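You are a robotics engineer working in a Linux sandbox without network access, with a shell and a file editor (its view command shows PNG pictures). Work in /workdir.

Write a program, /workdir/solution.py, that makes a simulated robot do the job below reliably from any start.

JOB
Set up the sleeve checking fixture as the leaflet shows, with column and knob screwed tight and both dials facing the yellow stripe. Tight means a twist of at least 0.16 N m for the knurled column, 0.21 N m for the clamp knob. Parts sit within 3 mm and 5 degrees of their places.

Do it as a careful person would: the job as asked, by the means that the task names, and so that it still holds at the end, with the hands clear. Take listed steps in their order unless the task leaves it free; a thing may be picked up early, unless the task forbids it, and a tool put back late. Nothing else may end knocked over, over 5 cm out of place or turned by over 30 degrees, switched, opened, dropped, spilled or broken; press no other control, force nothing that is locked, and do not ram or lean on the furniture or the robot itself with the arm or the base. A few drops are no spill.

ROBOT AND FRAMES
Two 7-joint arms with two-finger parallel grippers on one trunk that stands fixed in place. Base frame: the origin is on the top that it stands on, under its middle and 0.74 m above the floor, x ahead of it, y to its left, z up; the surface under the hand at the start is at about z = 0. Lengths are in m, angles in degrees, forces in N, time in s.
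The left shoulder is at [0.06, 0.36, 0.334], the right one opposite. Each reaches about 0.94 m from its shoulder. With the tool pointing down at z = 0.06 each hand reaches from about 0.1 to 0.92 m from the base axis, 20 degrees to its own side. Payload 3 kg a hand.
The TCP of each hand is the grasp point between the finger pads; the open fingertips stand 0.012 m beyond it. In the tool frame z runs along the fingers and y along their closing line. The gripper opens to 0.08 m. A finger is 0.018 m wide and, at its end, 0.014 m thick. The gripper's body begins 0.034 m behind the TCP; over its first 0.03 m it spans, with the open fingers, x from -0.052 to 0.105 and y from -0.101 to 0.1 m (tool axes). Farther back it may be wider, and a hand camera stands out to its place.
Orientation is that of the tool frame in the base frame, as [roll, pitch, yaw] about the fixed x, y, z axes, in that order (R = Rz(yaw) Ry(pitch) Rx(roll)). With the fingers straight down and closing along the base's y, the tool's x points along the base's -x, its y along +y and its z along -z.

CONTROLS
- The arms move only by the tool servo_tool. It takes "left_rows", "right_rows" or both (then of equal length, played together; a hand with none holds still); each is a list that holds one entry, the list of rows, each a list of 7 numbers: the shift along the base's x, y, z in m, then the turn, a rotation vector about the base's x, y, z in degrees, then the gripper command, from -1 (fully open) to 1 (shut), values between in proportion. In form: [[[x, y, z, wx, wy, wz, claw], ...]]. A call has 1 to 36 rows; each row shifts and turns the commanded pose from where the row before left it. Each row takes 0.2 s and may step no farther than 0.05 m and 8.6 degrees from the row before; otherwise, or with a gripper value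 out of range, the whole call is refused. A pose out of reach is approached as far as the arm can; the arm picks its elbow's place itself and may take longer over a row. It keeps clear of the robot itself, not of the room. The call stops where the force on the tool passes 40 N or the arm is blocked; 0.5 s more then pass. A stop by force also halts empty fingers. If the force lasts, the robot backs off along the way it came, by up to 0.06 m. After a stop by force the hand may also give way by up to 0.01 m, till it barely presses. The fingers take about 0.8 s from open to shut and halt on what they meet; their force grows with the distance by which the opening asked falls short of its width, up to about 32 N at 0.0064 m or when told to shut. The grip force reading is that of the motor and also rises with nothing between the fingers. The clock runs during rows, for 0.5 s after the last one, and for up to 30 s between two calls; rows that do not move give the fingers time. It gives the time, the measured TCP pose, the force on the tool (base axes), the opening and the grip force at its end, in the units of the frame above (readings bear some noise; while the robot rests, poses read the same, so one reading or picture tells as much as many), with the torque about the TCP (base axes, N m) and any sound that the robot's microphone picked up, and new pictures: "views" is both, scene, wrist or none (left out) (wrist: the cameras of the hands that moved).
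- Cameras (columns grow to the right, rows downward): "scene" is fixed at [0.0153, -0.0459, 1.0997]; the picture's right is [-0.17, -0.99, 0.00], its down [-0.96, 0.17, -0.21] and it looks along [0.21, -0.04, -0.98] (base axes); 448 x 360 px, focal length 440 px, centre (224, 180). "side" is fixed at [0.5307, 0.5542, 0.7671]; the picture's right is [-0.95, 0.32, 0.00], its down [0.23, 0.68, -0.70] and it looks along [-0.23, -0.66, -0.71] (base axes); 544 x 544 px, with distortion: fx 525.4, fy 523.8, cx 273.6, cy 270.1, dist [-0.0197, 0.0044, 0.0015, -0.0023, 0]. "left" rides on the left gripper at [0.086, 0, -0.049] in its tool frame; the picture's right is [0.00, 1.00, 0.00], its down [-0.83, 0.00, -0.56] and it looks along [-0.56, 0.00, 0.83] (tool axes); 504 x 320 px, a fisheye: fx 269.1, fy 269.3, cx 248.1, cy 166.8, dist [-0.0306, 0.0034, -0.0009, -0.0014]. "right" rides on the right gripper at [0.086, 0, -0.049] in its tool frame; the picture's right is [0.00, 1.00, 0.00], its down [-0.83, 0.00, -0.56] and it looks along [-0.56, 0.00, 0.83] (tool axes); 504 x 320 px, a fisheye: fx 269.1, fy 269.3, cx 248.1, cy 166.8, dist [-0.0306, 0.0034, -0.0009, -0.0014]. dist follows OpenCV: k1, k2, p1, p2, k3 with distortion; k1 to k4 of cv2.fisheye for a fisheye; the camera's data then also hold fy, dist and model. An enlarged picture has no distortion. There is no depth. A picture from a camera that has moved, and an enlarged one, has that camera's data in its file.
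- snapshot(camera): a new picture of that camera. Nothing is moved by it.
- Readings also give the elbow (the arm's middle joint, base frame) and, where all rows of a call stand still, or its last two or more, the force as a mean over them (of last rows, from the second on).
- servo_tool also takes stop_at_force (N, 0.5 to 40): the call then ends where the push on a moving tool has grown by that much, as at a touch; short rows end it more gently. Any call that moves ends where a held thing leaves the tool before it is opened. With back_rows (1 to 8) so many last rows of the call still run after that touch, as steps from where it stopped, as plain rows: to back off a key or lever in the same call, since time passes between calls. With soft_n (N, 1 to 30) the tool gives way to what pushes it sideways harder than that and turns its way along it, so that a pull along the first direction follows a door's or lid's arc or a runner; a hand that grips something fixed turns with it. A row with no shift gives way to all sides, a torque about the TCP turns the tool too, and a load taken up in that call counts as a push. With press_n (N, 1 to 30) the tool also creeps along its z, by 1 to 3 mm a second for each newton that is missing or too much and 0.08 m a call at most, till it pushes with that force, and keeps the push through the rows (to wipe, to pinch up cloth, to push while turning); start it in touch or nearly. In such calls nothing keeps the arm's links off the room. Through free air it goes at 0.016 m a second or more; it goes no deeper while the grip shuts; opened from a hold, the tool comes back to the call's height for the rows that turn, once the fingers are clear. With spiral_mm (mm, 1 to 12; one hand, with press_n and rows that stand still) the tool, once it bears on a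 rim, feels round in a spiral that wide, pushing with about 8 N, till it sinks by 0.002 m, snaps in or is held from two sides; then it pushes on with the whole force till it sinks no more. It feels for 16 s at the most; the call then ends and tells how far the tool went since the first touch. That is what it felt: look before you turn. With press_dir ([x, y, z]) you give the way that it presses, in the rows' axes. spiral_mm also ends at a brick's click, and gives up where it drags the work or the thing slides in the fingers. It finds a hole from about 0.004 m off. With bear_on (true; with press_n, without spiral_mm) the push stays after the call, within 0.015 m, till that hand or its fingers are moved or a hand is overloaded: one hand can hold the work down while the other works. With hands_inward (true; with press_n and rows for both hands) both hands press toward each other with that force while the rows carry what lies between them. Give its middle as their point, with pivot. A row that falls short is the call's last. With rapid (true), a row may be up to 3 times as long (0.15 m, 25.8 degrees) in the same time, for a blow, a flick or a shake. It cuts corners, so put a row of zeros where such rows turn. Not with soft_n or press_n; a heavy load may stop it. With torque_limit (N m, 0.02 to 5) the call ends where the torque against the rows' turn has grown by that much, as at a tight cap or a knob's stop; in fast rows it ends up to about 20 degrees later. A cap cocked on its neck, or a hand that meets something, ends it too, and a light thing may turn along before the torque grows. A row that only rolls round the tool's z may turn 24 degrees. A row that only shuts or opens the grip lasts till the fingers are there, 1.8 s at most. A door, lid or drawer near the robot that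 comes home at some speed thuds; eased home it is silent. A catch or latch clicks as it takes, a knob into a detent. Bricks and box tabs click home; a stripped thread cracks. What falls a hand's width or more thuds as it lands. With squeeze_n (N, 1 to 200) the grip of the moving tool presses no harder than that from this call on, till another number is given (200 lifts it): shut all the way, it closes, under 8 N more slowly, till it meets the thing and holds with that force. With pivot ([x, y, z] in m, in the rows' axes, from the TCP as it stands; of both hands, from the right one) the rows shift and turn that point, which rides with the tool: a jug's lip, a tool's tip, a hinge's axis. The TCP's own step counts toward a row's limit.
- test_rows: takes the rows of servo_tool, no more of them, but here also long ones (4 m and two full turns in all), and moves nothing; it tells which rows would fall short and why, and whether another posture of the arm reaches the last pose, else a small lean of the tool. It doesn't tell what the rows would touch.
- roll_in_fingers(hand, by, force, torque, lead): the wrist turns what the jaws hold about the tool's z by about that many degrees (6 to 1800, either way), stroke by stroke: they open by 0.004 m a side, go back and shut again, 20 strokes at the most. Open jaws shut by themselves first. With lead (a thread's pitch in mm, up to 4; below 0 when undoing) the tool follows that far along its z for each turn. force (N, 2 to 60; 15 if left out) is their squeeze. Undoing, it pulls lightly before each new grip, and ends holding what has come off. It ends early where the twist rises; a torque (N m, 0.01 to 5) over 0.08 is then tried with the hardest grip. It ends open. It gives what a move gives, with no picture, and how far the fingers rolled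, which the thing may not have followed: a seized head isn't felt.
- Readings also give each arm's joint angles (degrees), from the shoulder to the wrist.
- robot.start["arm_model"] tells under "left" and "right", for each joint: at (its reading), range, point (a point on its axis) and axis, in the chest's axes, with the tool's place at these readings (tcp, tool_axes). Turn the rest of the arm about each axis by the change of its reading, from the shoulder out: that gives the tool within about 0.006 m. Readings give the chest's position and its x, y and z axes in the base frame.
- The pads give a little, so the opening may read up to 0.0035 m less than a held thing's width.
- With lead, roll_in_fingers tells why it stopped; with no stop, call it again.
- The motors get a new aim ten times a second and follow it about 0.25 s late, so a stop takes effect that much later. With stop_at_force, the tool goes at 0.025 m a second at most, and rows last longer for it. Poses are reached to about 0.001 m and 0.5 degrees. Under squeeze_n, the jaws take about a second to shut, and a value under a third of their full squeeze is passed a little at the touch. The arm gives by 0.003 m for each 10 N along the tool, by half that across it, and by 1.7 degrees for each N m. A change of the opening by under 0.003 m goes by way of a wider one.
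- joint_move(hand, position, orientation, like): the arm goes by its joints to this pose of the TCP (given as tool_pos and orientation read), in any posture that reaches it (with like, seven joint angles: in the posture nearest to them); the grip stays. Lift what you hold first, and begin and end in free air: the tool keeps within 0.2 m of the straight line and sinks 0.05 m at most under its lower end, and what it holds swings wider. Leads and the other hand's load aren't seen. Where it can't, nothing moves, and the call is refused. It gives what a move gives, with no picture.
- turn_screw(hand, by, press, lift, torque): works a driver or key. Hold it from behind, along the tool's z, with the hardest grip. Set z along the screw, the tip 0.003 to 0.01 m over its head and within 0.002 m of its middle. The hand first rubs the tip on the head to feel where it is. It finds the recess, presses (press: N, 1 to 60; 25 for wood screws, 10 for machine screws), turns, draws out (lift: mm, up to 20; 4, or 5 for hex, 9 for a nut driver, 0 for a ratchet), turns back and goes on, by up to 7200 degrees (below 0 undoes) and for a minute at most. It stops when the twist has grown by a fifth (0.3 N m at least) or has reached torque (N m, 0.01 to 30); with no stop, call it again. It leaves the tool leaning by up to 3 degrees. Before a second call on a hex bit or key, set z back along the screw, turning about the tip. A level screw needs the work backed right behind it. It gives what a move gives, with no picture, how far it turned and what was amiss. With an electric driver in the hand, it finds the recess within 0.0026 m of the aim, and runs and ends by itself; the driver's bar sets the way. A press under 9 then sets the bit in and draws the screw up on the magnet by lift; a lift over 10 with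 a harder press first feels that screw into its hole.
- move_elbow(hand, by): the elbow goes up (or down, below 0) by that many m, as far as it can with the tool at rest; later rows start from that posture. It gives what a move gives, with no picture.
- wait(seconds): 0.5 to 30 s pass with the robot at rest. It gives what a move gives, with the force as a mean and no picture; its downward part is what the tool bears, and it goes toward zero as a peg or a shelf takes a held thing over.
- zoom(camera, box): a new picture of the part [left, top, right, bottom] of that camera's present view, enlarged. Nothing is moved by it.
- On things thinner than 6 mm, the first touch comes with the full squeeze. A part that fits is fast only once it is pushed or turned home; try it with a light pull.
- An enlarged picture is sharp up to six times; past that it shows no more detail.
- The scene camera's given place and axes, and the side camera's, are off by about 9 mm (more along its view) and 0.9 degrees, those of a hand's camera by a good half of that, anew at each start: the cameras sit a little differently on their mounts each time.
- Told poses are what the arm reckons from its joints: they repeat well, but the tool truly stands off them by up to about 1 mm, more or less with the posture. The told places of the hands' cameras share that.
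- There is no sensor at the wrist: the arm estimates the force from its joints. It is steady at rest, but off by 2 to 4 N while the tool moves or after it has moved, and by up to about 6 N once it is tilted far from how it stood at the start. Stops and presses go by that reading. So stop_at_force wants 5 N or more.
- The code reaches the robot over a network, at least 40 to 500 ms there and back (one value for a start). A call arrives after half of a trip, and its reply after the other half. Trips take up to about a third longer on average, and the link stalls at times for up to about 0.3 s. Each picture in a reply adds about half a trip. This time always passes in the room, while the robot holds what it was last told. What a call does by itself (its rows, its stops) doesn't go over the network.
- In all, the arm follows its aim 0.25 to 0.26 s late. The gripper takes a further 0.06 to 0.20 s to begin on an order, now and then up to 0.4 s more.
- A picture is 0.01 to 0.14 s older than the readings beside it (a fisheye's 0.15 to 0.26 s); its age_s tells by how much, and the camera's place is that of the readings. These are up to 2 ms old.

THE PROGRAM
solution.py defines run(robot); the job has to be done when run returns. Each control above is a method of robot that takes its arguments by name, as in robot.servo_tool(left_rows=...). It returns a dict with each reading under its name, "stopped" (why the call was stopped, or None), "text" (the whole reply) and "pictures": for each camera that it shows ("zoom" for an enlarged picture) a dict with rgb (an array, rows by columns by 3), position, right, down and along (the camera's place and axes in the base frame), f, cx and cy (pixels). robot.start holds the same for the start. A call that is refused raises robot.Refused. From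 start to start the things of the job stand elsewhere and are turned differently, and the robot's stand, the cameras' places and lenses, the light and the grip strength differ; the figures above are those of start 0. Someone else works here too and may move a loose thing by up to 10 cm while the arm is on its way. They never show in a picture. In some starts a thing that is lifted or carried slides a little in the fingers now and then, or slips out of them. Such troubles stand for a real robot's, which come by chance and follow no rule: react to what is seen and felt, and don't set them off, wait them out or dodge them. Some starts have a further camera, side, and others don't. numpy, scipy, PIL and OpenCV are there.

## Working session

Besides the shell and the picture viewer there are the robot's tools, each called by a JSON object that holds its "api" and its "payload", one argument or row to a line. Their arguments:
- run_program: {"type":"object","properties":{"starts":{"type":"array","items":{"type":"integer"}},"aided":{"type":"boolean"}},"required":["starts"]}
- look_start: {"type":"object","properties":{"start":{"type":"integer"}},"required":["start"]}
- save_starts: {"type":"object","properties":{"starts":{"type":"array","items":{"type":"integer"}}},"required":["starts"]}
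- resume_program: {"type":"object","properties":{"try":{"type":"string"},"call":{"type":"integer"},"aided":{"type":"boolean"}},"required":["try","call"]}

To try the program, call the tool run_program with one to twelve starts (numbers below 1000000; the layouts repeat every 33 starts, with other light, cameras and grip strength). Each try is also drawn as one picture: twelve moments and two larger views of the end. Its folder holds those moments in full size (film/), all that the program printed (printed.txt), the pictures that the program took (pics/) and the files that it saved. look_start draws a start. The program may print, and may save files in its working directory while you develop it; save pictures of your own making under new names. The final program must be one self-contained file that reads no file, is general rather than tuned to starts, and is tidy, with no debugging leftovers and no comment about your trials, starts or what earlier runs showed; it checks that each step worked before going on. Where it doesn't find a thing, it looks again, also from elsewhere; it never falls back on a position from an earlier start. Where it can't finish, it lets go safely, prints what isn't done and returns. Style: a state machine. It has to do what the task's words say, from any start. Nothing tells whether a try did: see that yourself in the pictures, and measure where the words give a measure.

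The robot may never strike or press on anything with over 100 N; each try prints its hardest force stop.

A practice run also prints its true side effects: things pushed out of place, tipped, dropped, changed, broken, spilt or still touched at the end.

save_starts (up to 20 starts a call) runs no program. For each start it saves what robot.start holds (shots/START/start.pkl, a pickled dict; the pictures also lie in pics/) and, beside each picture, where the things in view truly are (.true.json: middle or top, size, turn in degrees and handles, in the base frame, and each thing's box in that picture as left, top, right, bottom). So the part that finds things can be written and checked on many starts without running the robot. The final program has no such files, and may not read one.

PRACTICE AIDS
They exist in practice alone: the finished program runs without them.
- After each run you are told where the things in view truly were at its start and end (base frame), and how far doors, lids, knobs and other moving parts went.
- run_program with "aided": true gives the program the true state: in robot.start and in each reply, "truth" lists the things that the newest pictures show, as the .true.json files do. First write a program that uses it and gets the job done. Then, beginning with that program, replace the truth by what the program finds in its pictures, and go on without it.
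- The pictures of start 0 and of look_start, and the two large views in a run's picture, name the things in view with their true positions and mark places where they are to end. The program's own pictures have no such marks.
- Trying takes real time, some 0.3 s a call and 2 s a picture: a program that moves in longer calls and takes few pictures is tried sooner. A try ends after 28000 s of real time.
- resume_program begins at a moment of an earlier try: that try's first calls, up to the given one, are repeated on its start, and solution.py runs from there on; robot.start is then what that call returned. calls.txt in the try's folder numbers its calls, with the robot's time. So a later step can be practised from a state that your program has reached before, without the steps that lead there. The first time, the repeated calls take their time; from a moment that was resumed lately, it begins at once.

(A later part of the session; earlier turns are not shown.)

```bash
cd /workdir; cat src/a_head.py src/b_shapes.py src/bb_parts.py src/c_arm.py
```

```text
"""Sets up the sleeve checking fixture with a two-armed robot."""
import itertools
from contextlib import suppress
from dataclasses import dataclass, field
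from enum import Enum, auto
from functools import cache, cached_property

import cv2
import numpy as np
from scipy.optimize import least_squares
from scipy.spatial.transform import Rotation

MM = 0.001
X, Y, Z = np.eye(3)


# ---------------------------------------------------------------- poses

def dot(a, b):
    return np.einsum("...i,...i->...", a, b)


def unit(v):
    v = np.asarray(v, float)
    return v / (np.sqrt(dot(v, v))[..., None] + 1e-12)


def turn(axis, degrees):
    return Rotation.from_rotvec(unit(axis) * np.radians(degrees)).as_matrix()


def pose(position=(0, 0, 0), rotation=None):
    T = np.eye(4)
    T[:3, 3] = position
    if rotation is not None:
        T[:3, :3] = rotation
    return T


def inverse(T):
    return pose(-T[:3, :3].T @ T[:3, 3], T[:3, :3].T)


def apply(T, points):
    return np.asarray(points) @ T[:3, :3].T + T[:3, 3]


def apply_all(poses, vectors, shift=True):
    return vectors @ poses[:, :3, :3].transpose(0, 2, 1) + (poses[:, None, :3, 3] if shift else 0)


def shifted(T, by):
    return pose(T[:3, 3] + by, T[:3, :3])


def axes(z, x):
    """The rotation with this z axis whose x axis is nearest to x."""
    z = unit(z)
    y = unit(np.cross(z, x))
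    return np.column_stack([np.cross(y, z), y, z])


def aligning(a, b):
    """The smallest rotation that takes direction a to direction b."""
    return turn(np.cross(a, b) + 1e-12 * Y, angle(a, b))


def angle(a, b):
    return float(np.degrees(np.arccos(np.clip(unit(a) @ unit(b), -1, 1))))


def heading(degrees):
    return np.array([np.cos(np.radians(degrees)), np.sin(np.radians(degrees)), 0.0])


def rotation_vector(R):
    return Rotation.from_matrix(R).as_rotvec()


def nudge(step):
    """The pose of a small step: three shifts, then a rotation vector."""
    return pose(step[:3], Rotation.from_rotvec(step[3:]).as_matrix())


def distance(a, b):
    return float(np.linalg.norm(np.asarray(a) - np.asarray(b)))


def upright(T):
    return pose(T[:3, 3], aligning(T[:3, 2], Z) @ T[:3, :3])


SPINS = np.array([pose(rotation=turn(Z, degrees)) for degrees in range(0, 360, 15)])


# ---------------------------------------------------------------- shapes

@dataclass
class Solid:
    """A box, or a cylinder about its z axis; half holds its half sizes."""
    pose: np.ndarray
    half: np.ndarray
    round: bool = False

    def moved(self, T):
        return Solid(T @ self.pose, self.half, self.round)

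    def local(self, points):
        """The x, y and z of the points in the solid's frame."""
        points = np.asarray(points, float)
        turned_back = self.pose[:3, :3].T @ (points - self.pose[:3, 3]).reshape(-1, 3).T
        return turned_back.reshape(3, *points.shape[:-1])

    def gap(self, points):
        """Signed distance of the points from the surface."""
        x, y, z = np.abs(self.local(points))
        if self.round:
            x, y = np.sqrt(x * x + y * y), 0.0
        x, y, z = x - self.half[0], y - self.half[1], z - self.half[2]
        outside = np.sqrt(np.maximum(x, 0) ** 2 + np.maximum(y, 0) ** 2 + np.maximum(z, 0) ** 2)
        return outside + np.minimum(np.maximum(np.maximum(x, y), z), 0)

    def hides(self, points, eye, slack=0.3 * MM):
        """Whether the solid stands between each point and the eye."""
        starts, half = self.local(points), self.half - slack
        ways = [end - start + 1e-12 for start, end in zip(starts, self.local(eye))]
        first, last = 0.0, 1.0
        for k in (2,) if self.round else (0, 1, 2):
            middle, reach = -starts[k] / ways[k], half[k] / np.abs(ways[k])
            first, last = np.maximum(first, middle - reach), np.minimum(last, middle + reach)
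        if self.round:
            (x, y, _), (dx, dy, _) = starts, ways
            length = dx * dx + dy * dy
            middle = -(x * dx + y * dy) / length
            reach = np.sqrt(np.maximum(middle ** 2 - (x * x + y * y - half[0] ** 2) / length, 0))
            first, last = np.maximum(first, middle - reach), np.minimum(last, middle + reach)
        return first < last

    def skin(self, spacing):
        """Points spread over the surface."""
        ticks = [np.linspace(-h, h, int(np.ceil(2 * h / spacing)) + 1) for h in self.half]
        if self.round:
            points = []
            for r in ticks[0][ticks[0] >= -1e-9]:
                around = np.linspace(0, 2 * np.pi, int(2 * np.pi * r / spacing) + 6, endpoint=False)
                for z in (ticks[2] if r > self.half[0] - 1e-9 else ticks[2][[0, -1]]):
                    points.append(np.column_stack([r * np.cos(around), r * np.sin(around), 0 * around + z]))
            return apply(self.pose, np.vstack(points))
        grid = np.stack(np.meshgrid(*ticks), axis=-1).reshape(-1, 3)
        return apply(self.pose, grid[(np.abs(grid) > self.half - 1e-9).any(axis=1)])


def box(xs, ys, zs):
    """The box between these limits in mm."""
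    limits = np.sort(np.array([xs, ys, zs], float), axis=1) * MM
    return Solid(pose(limits.mean(axis=1)), (limits[:, 1] - limits[:, 0]) / 2)


def cylinder(radius, zs, at=(0, 0)):
    """The upright cylinder of these measures in mm."""
    solid = box((at[0] - radius, at[0] + radius), (at[1] - radius, at[1] + radius), zs)
    solid.round = True
    return solid


def rod(start, end, radius):
    """The cylinder round a line, reaching a little beyond its ends."""
    half = distance(start, end) / 2 + 0.7 * radius
    return Solid(pose((start + end) / 2, aligning(Z, end - start)), np.array([radius, radius, half]), True)


def clearance(solids, points, radii=0.0, reach=0.05):
    """The least gap, up to reach, between the solids and balls; the last axis but one counts the balls."""
    gaps = np.full(points.shape[:-1], reach)
    flat = points.reshape(-1, 3)
    low, high = flat.min(axis=0), flat.max(axis=0)
    for solid in solids:
        extent = np.abs(solid.pose[:3, :3]) @ solid.half + reach + np.max(radii)
        if (solid.pose[:3, 3] + extent > low).all() and (solid.pose[:3, 3] - extent < high).all():
            gaps = np.minimum(gaps, solid.gap(points) - radii)
    return gaps.min(axis=-1)


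class Shape:
    """What a thing looks like and the room it takes up; built from measures in mm.

    An edge sample is a point, its direction, the normals of the two faces that meet there and
    the weight it has when both faces are seen. A patch is a point on a face with its colour.
    """

    def __init__(self, spacing=2.0):
        self.spacing = spacing
        self.solids, self.edge_list, self.patch_list = [], [], []

    def add_edges(self, frame, points, directions, one, other, weight):
        points = np.asarray(points, float)
        vectors = [np.broadcast_to(v, points.shape) @ frame[:3, :3].T for v in (directions, one, other)]
        self.edge_list.append(np.column_stack([apply(frame, points * MM), *vectors, np.full(len(points), weight)]))

    def add_patches(self, frame, points, normals, colour):
        if colour:
            normals = np.broadcast_to(normals, np.shape(points)) @ frame[:3, :3].T
            self.patch_list.append((apply(frame, np.asarray(points) * MM), normals, colour))

    def spokes(self, radius):
        around = np.linspace(0, 2 * np.pi, max(12, int(2 * np.pi * radius / self.spacing)), endpoint=False)
        return np.column_stack([np.cos(around), np.sin(around), 0 * around])

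    def circle(self, radius, centre, weight=1.0, normal=Z):
        """A circle drawn on, or a hole in, a level face."""
        out = self.spokes(radius)
        self.add_edges(np.eye(4), out * radius + centre, np.cross(Z, out), normal, normal, weight)
        return self

    def line(self, start, end, one=Z, other=Z, weight=1.0):
        count = max(2, int(distance(start, end) / self.spacing))
        points = np.linspace(start, end, count + 2)[1:-1]
        self.add_edges(np.eye(4), points, unit(np.subtract(end, start)), one, other, weight)
        return self

    def outline(self, corners, normal=Z, weight=1.0):
        """A polygon drawn on a face."""
        for start, end in zip(corners, corners[1:] + corners[:1]):
            self.line(start, end, normal, normal, weight)
        return self

    def block(self, xs, ys, zs, colour=None, crease=0.5):
        self.solids.append(box(xs, ys, zs))
        limits = np.array([xs, ys, zs], float)
        for along in range(3):
            a, b = (along + 1) % 3, (along + 2) % 3
            for i, j in itertools.product((0, 1), repeat=2):
                ends = limits.T.copy()
                ends[:, a], ends[:, b] = limits[a, i], limits[b, j]
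                self.line(*ends, np.eye(3)[a] * (2 * i - 1), np.eye(3)[b] * (2 * j - 1), crease)
        grid = np.meshgrid(np.linspace(*xs, 14)[1:-1], np.linspace(*ys, 8)[1:-1])
        for level, normal in zip(zs, (-Z, Z)):
            self.add_patches(np.eye(4), np.column_stack([grid[0].ravel(), grid[1].ravel(), np.full(72, level)]),
                             normal, colour)
        return self

    def lathe(self, profile, solids, frame=np.eye(4), crease=0.5):
        """A turned body. The profile goes (radius, height, colour from here on) outward, up and inward."""
        self.solids += [cylinder(r, (low, high)).moved(frame) for r, low, high in solids]
        corners = np.array([corner[:2] for corner in profile], float)
        steps = np.diff(corners, axis=0)
        normals = unit(np.column_stack([steps[:, 1], -steps[:, 0]]))
        for k, (radius, height) in enumerate(corners):
            if radius > 0:
                out = self.spokes(radius)
                one, other = (normals[np.clip(i, 0, len(normals) - 1)] for i in (k - 1, k))
                self.add_edges(frame, out * radius + Z * height, np.cross(Z, out), out * one[0] + Z * one[1],
                               out * other[0] + Z * other[1], crease)
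        for corner, step, normal, entry in zip(corners, steps, normals, profile):
            count = int(np.linalg.norm(step) / self.spacing)
            for radius, height in corner + step * ((np.arange(count) + 0.5) / max(count, 1))[:, None]:
                out = self.spokes(radius / 2)
                self.add_patches(frame, out * radius + Z * height, out * normal[0] + Z * normal[1],
                                 entry[2] if len(entry) > 2 else None)
                if normal[0] > 0.99:
                    out = np.array([heading(a) for a in range(0, 360, 10)])
                    self.add_edges(frame, out * radius + Z * height, Z, out @ turn(Z, 5), out @ turn(Z, -5), 0)
        return self

    def done(self):
        random = np.random.default_rng(0)
        edges = random.permutation(np.vstack(self.edge_list))
        self.points, self.directions, self.one, self.other = np.split(edges[:, :12], 4, axis=1)
        self.crease = edges[:, 12]
        self.patches = {}
        for colour in {entry[2] for entry in self.patch_list}:
            chosen = [entry for entry in self.patch_list if entry[2] == colour]
            points, normals = (np.vstack([entry[k] for entry in chosen]) for k in (0, 1))
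            some = random.random(len(points)) < 120 / sum(len(entry[0]) for entry in self.patch_list)
            self.patches[colour] = points[some], normals[some]
        self.middle = (self.points.min(axis=0) + self.points.max(axis=0)) / 2
        self.radius = np.linalg.norm(self.points - self.middle, axis=1).max()
        self.loose = self.radius < 0.1
        self.skin = np.vstack([solid.skin(max(4 * MM, self.radius / 12)) for solid in self.solids])
        self.balls = self.covering_balls()
        return self

    def covering_balls(self):
        sizes = np.ptp(self.skin, axis=0)
        ordered = self.skin[np.argsort(self.skin[:, sizes.argmax()])]
        pieces = np.array_split(ordered, int(round(sizes.max() / np.median(sizes))))
        middles = [(piece.min(axis=0) + piece.max(axis=0)) / 2 for piece in pieces]
        return np.array([[*middle, np.linalg.norm(piece - middle, axis=1).max()]
                         for piece, middle in zip(pieces, middles)])

    def placed(self, T):
        return [solid.moved(T) for solid in self.solids]

    def hides_own(self, points, eye):
        hidden = np.zeros(points.shape[:-1], bool)
        for solid in self.solids:
            hidden |= solid.hides(points, eye) & (solid.gap(points) > -0.8 * MM)
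        return hidden


# ---------------------------------------------------------------- the things of the job, in mm

BASE_TOP = 22
BASE_HOLES = {"rest": [(-28, 0), (14, 24.25), (14, -24.25)], "centre": (0, 0), "pillar": (0, -76), "stud": (0, 76)}
PIN_BLOCK_TOP = 19
PIN_BLOCK_HOLES = [("pillar", 5, 50, 13), ("spigot", 5, -50, 22), ("bush", 68, 40, 13), ("bush", 68, -40, 13),
                   ("button", -55, 62, 10), ("button", -55, 0, 10), ("button", -55, -62, 10)]
BUSH_SPACING = 26.5
DIAL_CENTRE = 64
LEAFLET_SLOPE = pose((-96 * MM, 0, 3 * MM), turn(Y, -60))


def rectangle(xs, ys, z):
    return [(xs[0], ys[0], z), (xs[1], ys[0], z), (xs[1], ys[1], z), (xs[0], ys[1], z)]


def base_shape():
    """The stripe is on the -x side."""
    shape = Shape().block((-57.7, 50.3), (-105, 105), (0, BASE_TOP), crease=0.1)
    shape.solids += [box((-57.7, 50.3), (-128, 128), (0, 6)), cylinder(5, (0, 36), BASE_HOLES["stud"])]
    shape.solids += [cylinder(5, (0, 11), (x, y)) for x in (-42, 34) for y in (-118, 118)]
    for hole in (*BASE_HOLES["rest"], BASE_HOLES["centre"], BASE_HOLES["pillar"]):
        shape.circle(7.4, (*hole, BASE_TOP))
    return shape.outline(rectangle((-53.7, -42.3), (-60.3, 60.3), BASE_TOP)).done()


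def pin_block_shape():
    shape = Shape(3).block((-92, 92), (-95, 95), (0, PIN_BLOCK_TOP), crease=0.2)
    for kind, x, y, ring in PIN_BLOCK_HOLES:
        shape.circle(ring, (x, y, PIN_BLOCK_TOP)).circle(7.3 if kind == "bush" else 5.7, (x, y, PIN_BLOCK_TOP))
    return shape.done()


def parts_board_shape():
    shape = Shape(3).block((-122, 122), (-120, 120), (0, 8), crease=0.2).block((71, 103), (-75, 75), (8, 48))
    for y in (75, -45):
        shape.block((-112, -72), (y - 5, y + 5), (8, 18))
    for x, y, z, radius in ((3, 0, 8, 31), (-2, 85, 8, 16), (10, -85.5, 8, 20), (-44, -85.5, 8, 16),
                            (87, 42, 48, 4.5), (87, -42, 48, 4.5)):
        shape.circle(radius, (x, y, z))
    return shape.done()


def leaflet_shape():
    """A sheet that leans away from the robot, with its grid of panels."""
    sheet = Shape(5).outline(rectangle((0, 297), (-210, 210), 0)).outline(rectangle((7.5, 269), (-200, 200), 0))
    for x in (95, 183):
        sheet.line((x, -200, 0), (x, 200, 0))
    for y in (-120.5, -40, 40, 120.5):
        sheet.line((95, y, 0), (269, y, 0))
    shape = Shape()
    for edges in sheet.edge_list:
        shape.add_edges(LEAFLET_SLOPE, edges[:, :3] / MM, edges[:, 3:6], Z, Z, 1.0)
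    shape.solids = [box((0, 299), (-210, 210), (-150, 0)).moved(LEAFLET_SLOPE), box((-97, 97), (-210, 210), (0, 4))]
    return shape.done()


def bridge_shape():
    shape = Shape().block((-14, 14), (-92, 92), (0, 12), "blue", crease=0.3)
    for y, radius in ((76, 5.5), (BUSH_SPACING, 7.1)):
        for side, (z, normal) in itertools.product((-1, 1), ((0, -Z), (12, Z))):
            shape.circle(radius, (0, side * y, z), normal=normal)
    return shape.done()


def dial_shape():
    """The stem runs up the z axis from the tip, and the face looks along -x."""
    shape = Shape(1.5).lathe([(1, 0), (2, 1), (2, 13), (4, 14), (4, 37), (6.5, 37), (6.5, 43)],
                             [(2, 0, 13), (4, 13, 37), (6.5, 37, 44)])
    shape.lathe([(3.5, 85), (3.5, 91.5), (0, 92)], [(3.5, 84, 92)])
    return shape.lathe([(0, -9, "grey"), (20.3, -9), (20.5, 3), (22, 3, "dark"), (22, 9, "dark"),
                        (19.3, 9, "pale"), (0, 9)], [(20.5, -9, 3), (22, 3, 9)],
                       pose(Z * DIAL_CENTRE * MM, turn(Y, -90))).done()


def turned(profile, solids, spacing=1.5):
    return Shape(spacing).lathe(profile, solids).done()


SHAPES = {
    "base": base_shape(), "pin block": pin_block_shape(), "parts board": parts_board_shape(),
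    "leaflet": leaflet_shape(), "bridge": bridge_shape(), "dial": dial_shape(),
    "button": turned([(0, 0), (3.8, 0), (5, 1.2), (5, 13), (7, 13, "brass"), (7, 23.2), (6.2, 24, "brass"), (0, 24)],
                     [(5, 0, 13), (7, 13, 24)], 1.0),
    "spigot": turned([(0, 0), (3.8, 0), (5, 1.2), (5, 13, "orange"), (18.6, 13, "orange"), (18.6, 32),
                      (16.6, 34, "orange"), (0, 34)], [(5, 0, 13), (18.6, 13, 34)]),
    "column": turned([(5, 0, "dark"), (13, 0, "dark"), (13, 58, "dark"), (5, 58), (5, 88), (4, 89, "grey"), (0, 89)],
                     [(13, 0, 58), (5, 58, 89)]),
    "pillar": turned([(0, 0), (5, 0), (5, 13), (10, 13), (10, 71, "grey"), (4.9, 71), (4.9, 85), (3.1, 88, "grey"),
                      (0, 88)], [(5, 0, 13), (10, 13, 71), (4.9, 71, 88)]),
    "sleeve": turned([(19, 0), (28, 0), (28, 19, "green"), (28, 24), (28, 30, "grey"), (25, 30), (25, 24, "grey"),
                      (19.2, 18.3), (19, 0)], [(28, 0, 30)]),
    "washer": turned([(5.3, 0), (13, 0), (13, 7.4), (12.4, 8, "grey"), (5.6, 8), (5.3, 0)], [(13, 0, 8)], 1.2),
    "knob": turned([(5, 0, "red"), (16.4, 0, "red"), (16.4, 16.5), (14, 19, "red"), (0, 19)], [(16.4, 0, 19)]),
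    "bush": turned([(4.3, 0, "brass"), (6.8, 0, "brass"), (6.8, 11, "brass"), (10, 11, "brass"), (10, 19.4),
                    (9.4, 20, "brass"), (5.2, 20), (4.3, 19), (4.3, 0)], [(6.8, 0, 11), (10, 11, 20)], 1.0),
}

# ---------------------------------------------------------------- arm kinematics

EASY_POSTURE = np.radians([0, -10, 0, 120, 0, 50, -30])
JOINT_MARGIN = np.radians(5)
FULL_OPENING = 80 * MM
TOOL_DOWN = np.diag([-1.0, 1.0, -1.0])
PALM = [box((-23, 23), (-101, 101), (-100, -34)), box((-32, 32), (-70, 70), (-100, -42)),
        box((-54, -30), (-18, 18), (-84, -47)), box((30, 96), (-8, 8), (-95, -62)),
        box((76, 117), (-15, 15), (-91, -50))]
WRIST_BALLS = MM * np.array([(0, 0, -135, 55), (0, 0, -200, 58), (0, 0, -245, 52)])
HAND_BALLS = MM * np.array([(0, 0, -5, 22), (0, 42, -8, 26), (0, -42, -8, 26), (0, 0, -68, 50), (0, 66, -66, 46),
                            (0, -66, -66, 46), (52, 0, -76, 24), (96, 0, -70, 26)])


def fingers(opening):
    inner = opening / 2 / MM
    return [box((-half, half), side * np.array([inner + near, inner + far]), zs) for side in (-1, 1)
            for half, near, far, zs in ((9, 0, 14.5, (-6, 12)), (10.5, 2, 20, (-20, -6)), (10.5, 2, 26, (-36, -20)))]


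class Arm:
    """Forward and inverse kinematics, for many postures at once."""

    def __init__(self, model, chest):
        self.at = np.radians(model["at"])
        self.low, self.high = np.radians(model["range"]).T
        self.points = np.array(model["point"]) + chest
        self.axes = unit(model["axis"])
        tool_axes = np.array(model["tool_axes"])
        self.tool = pose(np.array(model["tcp"]) + chest, axes(tool_axes[2], tool_axes[0]))
        self.cross = np.array([np.cross(np.eye(3), a) for a in self.axes])

    def chain(self, q):
        """Joint points, joint axes and tool pose of postures q (n by 7)."""
        n = len(q)
        R, p = np.tile(np.eye(3), (n, 1, 1)), np.zeros((n, 3))
        points, directions = np.empty((n, 7, 3)), np.empty((n, 7, 3))
        for j in range(7):
            points[:, j] = R @ self.points[j] + p
            directions[:, j] = R @ self.axes[j]
            a, K = (q[:, j] - self.at[j])[:, None, None], self.cross[j]
            R = R @ (np.eye(3) + np.sin(a) * K + (1 - np.cos(a)) * (K @ K))
            p = points[:, j] - R @ self.points[j]
        T = np.tile(np.eye(4), (n, 1, 1))
        T[:, :3, :3] = R @ self.tool[:3, :3]
        T[:, :3, 3] = R @ self.tool[:3, 3] + p
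        return points, directions, T

    def solve(self, goals, q, rounds=40, ease=0.15):
        """Postures near q that reach the goal poses, and which of them do."""
        q = np.array(q, float)
        low, high = self.low + JOINT_MARGIN, self.high - JOINT_MARGIN
        for k in range(rounds + 1):
            points, directions, T = self.chain(q)
            spin = rotation_vector(goals[:, :3, :3] @ T[:, :3, :3].transpose(0, 2, 1))
            error = np.hstack([goals[:, :3, 3] - T[:, :3, 3], 0.25 * spin])
            if k == rounds:
                return q, np.linalg.norm(error, axis=1) < 1 * MM
            J = np.concatenate([np.cross(directions, T[:, None, :3, 3] - points), 0.25 * directions], axis=2)
            free = np.where((q <= low) | (q >= high), 0.05, 1.0) if k % 4 else np.ones_like(q)
            drift = -free * self.strain_slope(q) * (ease if k < rounds - 6 else 0)
            rest = error - np.einsum("nji,nj->ni", J, drift)
            A = np.einsum("nji,nj,njk->nik", J, free, J) + 2e-4 * np.eye(6)
            step = drift + free * np.einsum("nji,ni->nj", J, np.linalg.solve(A, rest[..., None])[..., 0])
            step *= np.minimum(1, 0.4 / (np.abs(step).max(axis=1, keepdims=True) + 1e-9))
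            q = np.clip(q + step, low, high)

    def strain(self, q):
        """How awkward postures are: elbow off to the side, joints near their ends."""
        near = np.maximum(0, 1 - np.minimum(q - self.low, self.high - q) / 0.5)
        return 0.5 * q[:, 2] ** 2 + 0.25 * q[:, 4] ** 2 + 2 * (near ** 2).sum(axis=1)

    def strain_slope(self, q):
        slope = 8 * (np.maximum(0, 1 - (self.high - q) / 0.5) - np.maximum(0, 1 - (q - self.low) / 0.5))
        return np.clip(slope + q * [0, 0, 1, 0, 0.5, 0, 0], -2, 2)

    def seeds(self, goals):
        """Starting postures for each goal: facing it, the last joint either way round."""
        away = goals[:, :2, 3] - self.points[0, :2]
        q = np.tile(EASY_POSTURE, (len(goals), 1))
        q[:, 0] = np.clip(np.arctan2(away[:, 1], away[:, 0]) * self.axes[0, 2], -2.5, 2.5)
        result = []
        for roll, wrist in ((-2.6, 0), (-0.8, 0), (1.0, 0), (-1.8, 1.3), (0.3, 1.3), (-1.8, -1.3), (0.3, -1.3)):
            q[:, 6], q[:, 4] = roll, wrist
            result.append(q.copy())
        for roll, wrist in ((-2.0, 2.2), (1.0, 2.2), (-2.5, -2.2), (0.3, -2.2)):
            q[:, 1], q[:, 3], q[:, 4], q[:, 5], q[:, 6] = 0.3, 2.8, wrist, 0.0, roll
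            result.append(q.copy())
        return np.stack(result, axis=1)

    def postures(self, goals):
        """For each goal pose, several postures and their strain (infinite where it is missed)."""
        seeds = self.seeds(goals)
        n, k = seeds.shape[:2]
        q, reached = self.solve(np.repeat(goals, k, axis=0), seeds.reshape(-1, 7))
        return q.reshape(n, k, 7), np.where(reached, self.strain(q), np.inf).reshape(n, k)

    def balls(self, q, carried=np.zeros((0, 4))):
        """Centres and radii of balls that cover the arm from the elbow on, and those that the tool carries."""
        points, directions, T = self.chain(q)
        elbow, wrist, bulge = points[:, 3], points[:, 4], 0.07 * directions[:, 5]
        links = [points[:, 2], elbow, (2 * elbow + wrist) / 3, (elbow + 2 * wrist) / 3, wrist, wrist + bulge,
                 wrist - bulge]
        on_tool = np.vstack([WRIST_BALLS, carried])
        return (np.concatenate([np.stack(links, axis=1), apply_all(T, on_tool[:, :3])], axis=1),
                np.r_[0.1, 0.11, 0.1, 0.1, 0.065, 0.06, 0.06, on_tool[:, 3]])

    def links(self, q):
        points, directions, T = (value[0] for value in self.chain(q[None]))
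        return [rod(points[1] - 0.085 * directions[1], points[1] + 0.085 * directions[1], 0.07),
                rod(points[1], points[2], 0.085), rod(points[2], points[3], 0.1), rod(points[3], points[4], 0.085),
                rod(points[4] - 0.06 * directions[5], points[4] + 0.06 * directions[5], 0.06),
                rod(apply(T, -0.14 * Z), apply(T, -0.23 * Z), 0.055)]

    def stand(self):
        """The foot and the column on it."""
        x, y, z = self.points[0] / MM
        return [cylinder(76, (0, 140), (x, y)), box((x - 160, x - 20), (y - 96, y + 96), (0, 110)),
                cylinder(68, (140, z + 60), (x, y))]
```

```bash
cd /workdir; cat src/d_vision.py src/f_hand.py
```

```text
# ---------------------------------------------------------------- pictures

DIRECTIONS = 8
VIEW_ERROR = 1.0 * MM
WOOD, PALE, DARK, BRASS, ORANGE, RED, BLUE, GREEN, GLARE = range(9)
COLOURS = {"wood": [WOOD], "pale": [PALE], "dark": [DARK], "grey": [PALE, DARK], "brass": [BRASS],
           "orange": [ORANGE], "red": [RED], "blue": [BLUE], "green": [GREEN]}


def camera_pose(data):
    return pose(data["position"], axes(data["along"], data["right"]))


def tints(rgb):
    """Red over green, green over blue, and brightness, as logarithms."""
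    r, g, b = cv2.split(np.log(cv2.GaussianBlur(rgb.astype(np.float32), (0, 0), 1.2) + 8))
    return cv2.merge([r - g, g - b, (r + g + b) / 3])


@dataclass
class Calibration:
    """How a camera truly sits on its mount, how far its arm stands off its readings, and how wood looks to it."""
    mount_fix: np.ndarray = field(default_factory=lambda: np.eye(4))
    offset: np.ndarray = field(default_factory=lambda: np.zeros(3))
    wood: np.ndarray = field(default_factory=lambda: np.array([0.28, 0.35, 4.7]))

    def learn_wood(self, pictures):
        samples = np.vstack([tints(picture.rgb)[::8, ::8].reshape(-1, 3) for picture in pictures])
        for window in (0.16, 0.1, 0.07):
            like_wood = samples[(np.abs(samples - self.wood)[:, :2] < window).all(axis=1)]
            if len(like_wood) > 500:
                self.wood = np.median(like_wood, axis=0)


class Picture:
    """An enlarged picture of a hand camera. Its blockers are the parts of the robot at that moment."""

    def __init__(self, data, calibration, blockers=()):
        self.rgb = np.asarray(data["rgb"])
        self.f, self.centre = data["f"], np.array([data["cx"], data["cy"]]) - 0.5
        self.size = np.array(self.rgb.shape[1::-1])
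        self.told, self.calibration = camera_pose(data), calibration
        self.blockers = [solid for solid in blockers if solid.gap(self.told[:3, 3]) > 20 * MM]
        self.correction, self.doubt = np.zeros(3), VIEW_ERROR
        self.find_edges()

    @property
    def camera(self):
        return shifted(self.told @ self.calibration.mount_fix, self.calibration.offset + self.correction)

    @property
    def eye(self):
        return self.camera[:3, 3]

    @cached_property
    def colours(self):
        """The colour class of each pixel, judged against the wood."""
        u, v, light = cv2.split(tints(self.rgb) - self.calibration.wood.astype(np.float32))
        rules = [((u < -0.5) & (v < -0.55), BLUE), ((u > 0.28) & (v < 0.2), RED), ((u < -0.33) & (v > -0.17), GREEN),
                 ((v > 0.16) & (u - 0.2 * v > 0.11), ORANGE), (v - np.maximum(u, -0.1) > 0.15, BRASS),
                 (self.rgb.max(axis=2) > 250, GLARE), ((u + v > -0.24) & (light > -0.8), WOOD), (light < -0.25, DARK)]
        return np.select(*zip(*rules), PALE).astype(np.uint8)

    def project(self, points):
        """Pixels and depths of points."""
        camera = self.camera
        p = (points - camera[:3, 3]) @ camera[:3, :3]
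        depth = np.maximum(p[..., 2], 1e-3)
        return self.f * p[..., :2] / depth[..., None] + self.centre, depth

    def inside(self, pixels, border=3):
        column, row = pixels[..., 0], pixels[..., 1]
        return (column >= border) & (row >= border) & (column < self.size[0] - border) & (row < self.size[1] - border)

    def index(self, pixels):
        at = np.clip(np.rint(pixels), 0, self.size - 1).astype(int)
        return at[..., 1], at[..., 0]

    def on_level(self, pixels, height):
        """Where the rays through these pixels meet a level plane."""
        flat = (np.asarray(pixels, float) - self.centre) / self.f
        rays = np.concatenate([flat, np.ones_like(flat[..., :1])], axis=-1) @ self.camera[:3, :3].T
        return self.eye + rays * ((height - self.eye[2]) / np.minimum(rays[..., 2:], -0.05))

    def shows(self, points, blockers=()):
        """Which points lie in the picture with nothing in front of them."""
        shown = self.inside(self.project(points)[0])
        if shown.any():
            near = points[shown]
            centre = near.mean(axis=0)
            radius = np.linalg.norm(near - centre, axis=1).max()
            hidden = np.zeros(len(near), bool)
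            for solid in in_the_way([*self.blockers, *blockers], centre, radius, self.eye):
                hidden |= solid.hides(near, self.eye) & (solid.gap(near) > 0)
            shown[shown] = ~hidden
        return shown

    def find_edges(self):
        """Finds thin edges and tables, for each pixel and direction, the nearest of them."""
        r, g, b = cv2.split(cv2.GaussianBlur(self.rgb.astype(np.float32), (0, 0), 1.1))
        channels = cv2.merge([(r + g + b) / 3, 1.3 * (r - g), g - b])
        light = cv2.GaussianBlur(channels[..., 0], (0, 0), 7) + 25
        dx, dy = (cv2.Sobel(channels, cv2.CV_32F, i, 1 - i, scale=1 / 8) for i in (1, 0))
        xx, yy, xy = (dx * dx).sum(axis=2), (dy * dy).sum(axis=2), (dx * dy).sum(axis=2)
        across = 0.5 * np.arctan2(2 * xy, xx - yy)
        strength = np.sqrt((xx + yy + np.hypot(xx - yy, 2 * xy)) / 2) / light
        cols, rows = np.meshgrid(*(np.arange(n, dtype=np.float32) for n in self.size))
        c, s = np.cos(across), np.sin(across)
        before, after = (cv2.remap(strength, cols + k * c, rows + k * s, cv2.INTER_LINEAR) for k in (-1, 1))
        ridge = (strength >= before) & (strength > after) & (strength > max(0.009, 3.2 * np.median(strength)))
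        _, labels, stats, _ = cv2.connectedComponentsWithStats(ridge.astype(np.uint8))
        ridge &= stats[labels, cv2.CC_STAT_AREA] >= 5
        offset = 0.5 * (before - after)[ridge] / (before + after - 2 * strength)[ridge]
        self.edge_normals = np.column_stack([c[ridge], s[ridge]])
        self.edges = np.column_stack([cols[ridge], rows[ridge]]) + offset[:, None] * self.edge_normals
        self.edge_table = np.vstack([[-1e4, -1e4], self.edges])
        self.claimed = np.zeros(len(self.edge_table), bool)
        self.nearest = np.zeros((DIRECTIONS, *ridge.shape), np.uint16)
        for k in range(DIRECTIONS):
            alike = ridge & (np.cos(2 * (across - k * np.pi / DIRECTIONS)) > 0.68)
            if alike.any():
                _, labels = cv2.distanceTransformWithLabels((~alike).astype(np.uint8), cv2.DIST_L2, 3,
                                                            labelType=cv2.DIST_LABEL_PIXEL)
                self.nearest[k] = np.r_[0, np.flatnonzero(alike[ridge]) + 1][labels]

    def claim(self, shape, T):
        """Marks the edges that this thing accounts for, so that they aren't taken for a loose part."""
        if self.inside(self.project(apply(T, shape.points))[0]).sum() < 20:
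            return
        fit = Fit(shape, [T], [self], spread=FIXED, samples=400).refine(2, 1)
        points, directions, weight = (values[0] for values in fit.edges_in(0, len(shape.points)))
        lines = np.zeros(self.rgb.shape[:2], np.uint8)
        ends = points[weight > 0, None] + 1.7 * MM * directions[weight > 0, None] * [[-1], [1]]
        pixels, depth = self.project(apply(fit.as_seen(0)[0], ends))
        if len(pixels):
            cv2.polylines(lines, np.rint(pixels).astype(np.int32), False, 1, int(2 + MM * self.f / depth.mean()))
            self.claimed[1:] |= lines[self.index(self.edges)] > 0

    def match(self, points, directions, loose):
        """For model edges, in m: how far the nearest like edge is, its offset across, and that offset's direction."""
        R = self.camera[:3, :3]
        pixels, depth = self.project(points)
        flat = (pixels - self.centre) / self.f
        d = directions @ R
        normal = unit((d[..., :2] - flat * d[..., 2:])[..., ::-1] * [-1, 1])
        k = np.rint(np.arctan2(normal[..., 1], normal[..., 0]) * DIRECTIONS / np.pi).astype(int) % DIRECTIONS
        nearest = self.nearest[(k, *self.index(pixels))]
        miss = self.edge_table[nearest * ~(loose & self.claimed[nearest])] - pixels
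        across = dot(miss, normal)
        away = np.maximum(np.abs(across), np.sqrt(dot(miss, miss)) - 0.7)
        slope = np.concatenate([normal, -dot(normal, flat)[..., None]], axis=-1)
        return away * depth / self.f, across * depth / self.f, slope @ R.T


def in_the_way(solids, centre, radius, eye):
    """The solids that may come between the eye and a ball."""
    if not solids:
        return []
    line = np.linspace(centre, eye, 16)
    reach = np.linspace(radius, 0, 16) + distance(centre, eye) / 30
    middles = np.array([solid.pose[:3, 3] for solid in solids])
    sizes = np.linalg.norm([solid.half for solid in solids], axis=1)
    close = (np.linalg.norm(middles[:, None] - line, axis=2) < reach + sizes[:, None]).any(axis=1)
    return [solid for solid, near in zip(solids, close) if near and (solid.gap(line) < reach).any()]


# ---------------------------------------------------------------- fitting shapes to pictures

EDGE_ERROR = 0.14 * MM
FREE = (20, 20, 8, 30, 30, 30)
LEVEL = (20, 20, 0.02, 0.01, 0.01, 30)
FIXED = (0.02, 0.02, 0.02, 0.01, 0.01, 0.01)


class Fit:
    """Draws many guesses of a shape's pose onto the pictures' edges at once.

    spread tells how far the truth may lie from a guess, in mm and degrees along and about the axes
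    of frame. Each picture may be off as a whole by a little; that shift is fitted too.
    """

    def __init__(self, shape, guesses, pictures, blockers=(), spread=FREE, frame=np.eye(3), samples=120):
        self.shape, self.pictures, self.blockers, self.samples = shape, list(pictures), list(blockers), samples
        self.guesses = np.array(guesses)
        self.poses = self.guesses.copy()
        self.shifts = np.zeros((len(self.poses), len(self.pictures), 3))
        spread = np.r_[np.multiply(spread[:3], MM), np.radians(spread[3:])]
        both = np.kron(np.eye(2), frame)
        self.trust = both @ np.diag(spread ** -2.0) @ both.T

    def middles(self, poses):
        return poses[:, :3, :3] @ self.shape.middle + poses[:, :3, 3]

    def as_seen(self, k):
        poses = self.poses.copy()
        poses[:, :3, 3] += self.shifts[:, k]
        return poses

    def local_eye(self, k):
        return np.einsum("hji,hj->hi", self.poses[:, :3, :3], self.pictures[k].eye - self.poses[:, :3, 3])

    def edges_in(self, k, count):
        """Edge samples that picture k should show of each pose, and their weights; all of them would sum to 1."""
        shape, eye = self.shape, self.local_eye(k)
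        one, other = (eye @ n.T > dot(shape.points, n) for n in (shape.one, shape.other))
        weight = np.where(one != other, 1.0, one * shape.crease)
        chosen = np.argsort(weight == 0, axis=1, kind="stable")[:, :min(count, (weight > 0).sum(axis=1).max() + 1)]
        weight, points = np.take_along_axis(weight, chosen, axis=1), shape.points[chosen]
        weight[shape.hides_own(points, eye[:, None])] = 0
        weight /= weight.sum(axis=1, keepdims=True) + 1e-9
        return points, shape.directions[chosen], weight * self.pictures[k].shows(apply_all(self.as_seen(k), points),
                                                                                 self.blockers)

    def match(self, k, points, directions):
        world = apply_all(self.as_seen(k), points)
        return world, *self.pictures[k].match(world, apply_all(self.poses, directions, False), self.shape.loose)

    def pixel_size(self, k):
        return np.linalg.norm(self.middles(self.poses) - self.pictures[k].eye, axis=1)[:, None] / self.pictures[k].f

    def refine(self, *reaches):
        """reaches are the distances in mm over which edges pull, stage by stage."""
        for reach in reaches:
            samples = [self.edges_in(k, self.samples) for k in range(len(self.pictures))]
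            for _ in range(3):
                self.step(samples, reach * MM)
        return self

    def step(self, samples, reach):
        middles = self.middles(self.poses)
        back = np.hstack([self.middles(self.guesses) - middles,
                          rotation_vector(self.guesses[:, :3, :3] @ self.poses[:, :3, :3].transpose(0, 2, 1))])
        damping = np.diag(np.r_[np.ones(3), np.full(3, self.shape.radius ** 2)]) * 0.3 / reach ** 2
        A, b = np.tile(self.trust + damping, (len(middles), 1, 1)), back @ self.trust
        eliminated = []
        for k, (points, directions, weight) in enumerate(samples):
            world, away, across, slope = self.match(k, points, directions)
            J = np.concatenate([slope, np.cross(world - middles[:, None], slope)], axis=-1)
            weight = weight / (1 + away ** 2 / (reach ** 2 + self.pixel_size(k) ** 2)) ** 2 / EDGE_ERROR ** 2
            H = (J * weight[..., None]).transpose(0, 2, 1) @ J
            g = np.einsum("hnk,hn->hk", J, weight * across)
            firmness = self.pictures[k].doubt ** -2
            give = np.linalg.inv(H[:, :3, :3] + firmness * np.eye(3))
            own = (give @ (g[:, :3] - firmness * self.shifts[:, k])[..., None])[..., 0]
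            A += H - H[:, :, :3] @ give @ H[:, :3]
            b += g - (H[:, :, :3] @ own[..., None])[..., 0]
            eliminated.append((own, give @ H[:, :3]))
        step = np.linalg.solve(A, b[..., None])
        for k, (own, coupling) in enumerate(eliminated):
            self.shifts[:, k] += own - (coupling @ step)[..., 0]
        self.poses[:, :3, :3] = Rotation.from_rotvec(step[:, 3:, 0]).as_matrix() @ self.poses[:, :3, :3]
        self.poses[:, :3, 3] = middles + step[:, :3, 0] - self.poses[:, :3, :3] @ self.shape.middle

    def edge_scores(self, slack=2.5 * MM):
        """For each pose: the share of its visible edges that is found, and how many whole views that rests on."""
        found, seen = np.zeros((2, len(self.poses)))
        for k in range(len(self.pictures)):
            points, directions, weight = self.edges_in(k, 2 * self.samples)
            away = self.match(k, points, directions)[1]
            close = np.exp(-0.5 * away ** 2 / (self.pixel_size(k) ** 2 + (0.2 * MM) ** 2))
            found += (weight * close).sum(axis=1) / (1 + (np.linalg.norm(self.shifts[:, k], axis=1) / slack) ** 4)
            seen += weight.sum(axis=1)
        return found / (seen + 0.15), seen

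    def colour_scores(self):
        """For each pose: the share of its visible faces that has the right colour."""
        right, seen = np.full((2, len(self.poses)), 1e-3)
        for k, picture in enumerate(self.pictures):
            eye = self.local_eye(k)[:, None]
            for colour, (points, normals) in self.shape.patches.items():
                facing = dot(unit(eye - points), normals)
                local = np.broadcast_to(points, (len(eye), *points.shape))
                world = apply_all(self.as_seen(k), local)
                classes = picture.colours[picture.index(picture.project(world)[0])]
                weight = facing * ((facing > 0.3) & ~self.shape.hides_own(local, eye) & (classes != GLARE)
                                   & picture.shows(world, self.blockers))
                right += (weight * np.isin(classes, COLOURS[colour])).sum(axis=1)
                seen += weight.sum(axis=1)
        return right / seen

    def scores(self, slack=2.5 * MM):
        on_its_head = self.poses[:, 2, 2] < -0.7
        return self.edge_scores(slack)[0] * np.minimum(1.0, 0.2 + self.colour_scores()) * (1 - 0.07 * on_its_head)

    def keep(self, count, slack=2.5 * MM):
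        """Keeps the best poses, best first."""
        self.score = self.scores(slack)
        best = np.argsort(-self.score)[:count]
        self.guesses, self.poses, self.shifts, self.score = (
            values[best] for values in (self.guesses, self.poses, self.shifts, self.score))
        return self


# ---------------------------------------------------------------- moving a hand

TRAVEL_MARGIN = 0.02
AIM_BELOW_AXIS = 10
CAMERA_ON_TOOL = MM * np.array([86, 0, -49])
HAND_CORNERS = np.vstack([solid.skin(25 * MM) for solid in PALM + fingers(FULL_OPENING / 2)])


class Setback(Exception):
    """A move did not go as planned; the job takes stock and tries again."""


class Slip(Setback):
    def __init__(self, thing, place):
        super().__init__(f"the {thing.kind} slipped out of the fingers")
        self.thing, self.place = thing, place


def loaded_hand(shape, hold):
    """Balls that cover the hand and a part that it holds."""
    return np.vstack([HAND_BALLS, np.column_stack([apply(hold, shape.balls[:, :3]), shape.balls[:, 3]])])


class Hand:
    """One arm with its gripper and camera."""

    def __init__(self, name, robot, readings):
        self.name, self.robot, self.readings = name, robot, readings
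        self.arm = Arm(readings["arm_model"][name], np.array(readings["chest position"]))
        camera = robot.start["pictures"][name]
        self.calibration, self.drift = Calibration(), np.zeros(3)
        self.mount = pose(CAMERA_ON_TOOL, self.tool[:3, :3].T @ camera_pose(camera)[:3, :3])
        self.lens = camera["f"], np.array([camera["cx"], camera["cy"]]), np.array(camera["rgb"].shape[1::-1])
        self.asked_opening = self.opening
        self.held, self.hold, self.held_width = None, None, 0.0
        self.stands, self.shunned = [], []

    def reading(self, name):
        return self.readings[f"{self.name}_{name}"]

    @property
    def tool(self):
        rotation = Rotation.from_euler("xyz", self.reading("orientation"), degrees=True)
        return pose(self.reading("tool_pos") + self.calibration.offset + self.drift, rotation.as_matrix())

    @property
    def posture(self):
        return np.radians(self.reading("joint angles"))

    @property
    def opening(self):
        return self.reading("finger_gap")

    def solids(self):
        return self.arm.links(self.posture) + [solid.moved(self.tool) for solid in PALM + fingers(self.opening)]

    def call(self, control, **arguments):
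        reply = getattr(self.robot, control)(**arguments)
        self.readings.update(reply)
        if self.held and ("left the tool" in (reply["stopped"] or "") or self.opening < self.held_width - 6 * MM):
            lost, self.held = self.held, None
            raise Slip(lost, self.tool[:3, 3])
        return reply

    def play(self, steps, **options):
        """Plays rows of shifts and turns with the opening last asked for."""
        claw = float(np.clip(1 - 2 * self.asked_opening / FULL_OPENING, -1, 1))
        rows = [[*map(float, step), claw] for step in steps]
        return self.call("servo_tool", **{f"{self.name}_rows": [rows]}, **options)

    def slide(self, goal, stride=0.03, twist=7.0, **options):
        """Moves the tool straight toward a pose; returns why it was stopped, if it was."""
        here = self.tool
        way = np.r_[goal[:3, 3] - here[:3, 3], np.degrees(rotation_vector(goal[:3, :3] @ here[:3, :3].T))]
        count = int(max(np.linalg.norm(way[:3]) / stride, np.linalg.norm(way[3:]) / twist)) + 1
        for done in range(0, count, 36):
            stopped = self.play([way / count] * min(36, count - done), **options)["stopped"]
            if stopped:
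                return stopped
        return None

    def creep(self, goal, force=14):
        """Slides slowly through what should be free air."""
        stopped = self.slide(goal, stop_at_force=force)
        if stopped or not self.at(goal):
            raise Setback(f"the {self.name} hand was held up: {stopped}")

    def at(self, goal, shift=3 * MM, degrees=2.5):
        miss = inverse(goal) @ self.tool
        return np.linalg.norm(miss[:3, 3]) < shift and np.linalg.norm(rotation_vector(miss[:3, :3])) < np.radians(degrees)

    def set_opening(self, opening, **options):
        self.asked_opening = opening
        self.play([np.zeros(6)], **options)

    def swing(self, q):
        """Goes to a posture by the joints."""
        goal = self.arm.chain(q[None])[2][0]
        orientation = Rotation.from_matrix(goal[:3, :3]).as_euler("xyz", degrees=True)
        try:
            reply = self.call("joint_move", hand=self.name, position=goal[:3, 3].tolist(),
                              orientation=orientation.tolist(), like=np.degrees(q).tolist())
        except self.robot.Refused as refusal:
            raise Setback(f"the {self.name} arm finds no way: {refusal}") from None
        if reply["stopped"] or not self.at(goal, 10 * MM, 5):
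            raise Setback(f"the {self.name} arm did not arrive: {reply['stopped']}")

    def carried_balls(self):
        return HAND_BALLS if self.held is None else loaded_hand(self.held.shape, self.hold)

    def room(self, q, solids):
        """The least gap between the solids and the arm, for each of these postures."""
        return clearance(solids, *self.arm.balls(q, self.carried_balls()))

    def reluctance(self, tools):
        """A cost for tool poses close to the arms' stands, or like one at which something went wrong."""
        gaps = clearance(self.stands, apply_all(tools, HAND_CORNERS), reach=35 * MM)
        costs = np.where(gaps > 12 * MM, 400 * (35 * MM - gaps), np.inf)
        for T in self.shunned:
            alike = np.einsum("nij,ij->n", tools[:, :3, :3], T[:3, :3]) > 1 + 2 * np.cos(np.radians(20))
            costs += 6 * (alike & (np.linalg.norm(tools[:, :3, 3] - T[:3, 3], axis=1) < 0.02))
        return costs

    def route(self, goal, solids):
        """Postures to go through on a free way to the goal posture, or None."""
        start = self.posture
        along = np.linspace(0, 1, 17)[:, None]
        tight = np.minimum(self.room(np.array([start, goal]), solids) - 5 * MM, TRAVEL_MARGIN)

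        def free(one, other, at_one, at_other):
            need = np.interp(along[:, 0], [0, 0.3, 0.7, 1], [at_one, TRAVEL_MARGIN, TRAVEL_MARGIN, at_other])
            return (self.room(one + along * (other - one), solids) > need).all()

        if free(start, goal, *tight):
            return [goal]
        random = np.random.default_rng(0)
        vias = start + random.uniform(0, 1, (300, 1)) * (goal - start)
        vias += random.normal(size=(300, 7)) * random.uniform(0.1, 0.8, (300, 1))
        vias = np.clip(vias, self.arm.low + JOINT_MARGIN, self.arm.high - JOINT_MARGIN)
        vias = vias[self.room(vias, solids) > TRAVEL_MARGIN]
        for via in sorted(vias, key=lambda q: distance(start, q) + distance(q, goal)):
            if free(start, via, tight[0], TRAVEL_MARGIN) and free(via, goal, TRAVEL_MARGIN, tight[1]):
                return [via, goal]
        return None

    def follow(self, route):
        """Goes through the postures in legs so short that the tool keeps near a straight line."""
        along = np.linspace(0, 1, 9)[:, None]
        ahead = list(route)
        while ahead:
            start = self.posture
            path = self.arm.chain(start + along * (ahead[0] - start))[2][:, :3, 3]
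            off_line = np.linalg.norm(path - (path[0] + along * (path[-1] - path[0])), axis=1).max()
            if off_line > 0.12 or path[:, 2].min() < path[[0, -1], 2].min() - 0.03:
                ahead.insert(0, (start + ahead[0]) / 2)
            else:
                self.swing(ahead.pop(0))

    def viewing_pose(self, target, span, yaw, elevation):
        """The tool pose from which the camera sees the target at this distance, heading and angle of dip."""
        ray = self.mount[:3, :3] @ turn(X, -AIM_BELOW_AXIS) @ Z
        rotation = turn(Z, yaw) @ turn(Y, elevation - 90 + angle(ray, Z)) @ TOOL_DOWN
        return pose(target - rotation @ (span * ray + self.mount[:3, 3]), rotation)

    def picture(self, target, radius, blockers):
        """An enlarged picture of a ball round the target, once the arm has come to rest.

        The camera's told place also corrects the tool's, which drifts a little with the posture.
        """
        self.call("wait", seconds=0.5)
        f, centre, size = self.lens
        p = apply(inverse(self.tool @ self.mount @ self.calibration.mount_fix), target)
        half = np.clip(f * np.arctan(radius / np.linalg.norm(p)), 42, size.min() / 2)
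        middle = np.clip(centre + f * np.radians(angle(p, Z)) * unit(p[:2]), half, size - half)
        reply = self.robot.zoom(camera=self.name, box=np.rint([*middle - half, *middle + half]).astype(int).tolist())
        picture = Picture(reply["pictures"]["zoom"], self.calibration, blockers)
        self.drift += picture.told[:3, 3] + self.calibration.offset - apply(self.tool, CAMERA_ON_TOOL)
        return picture
```

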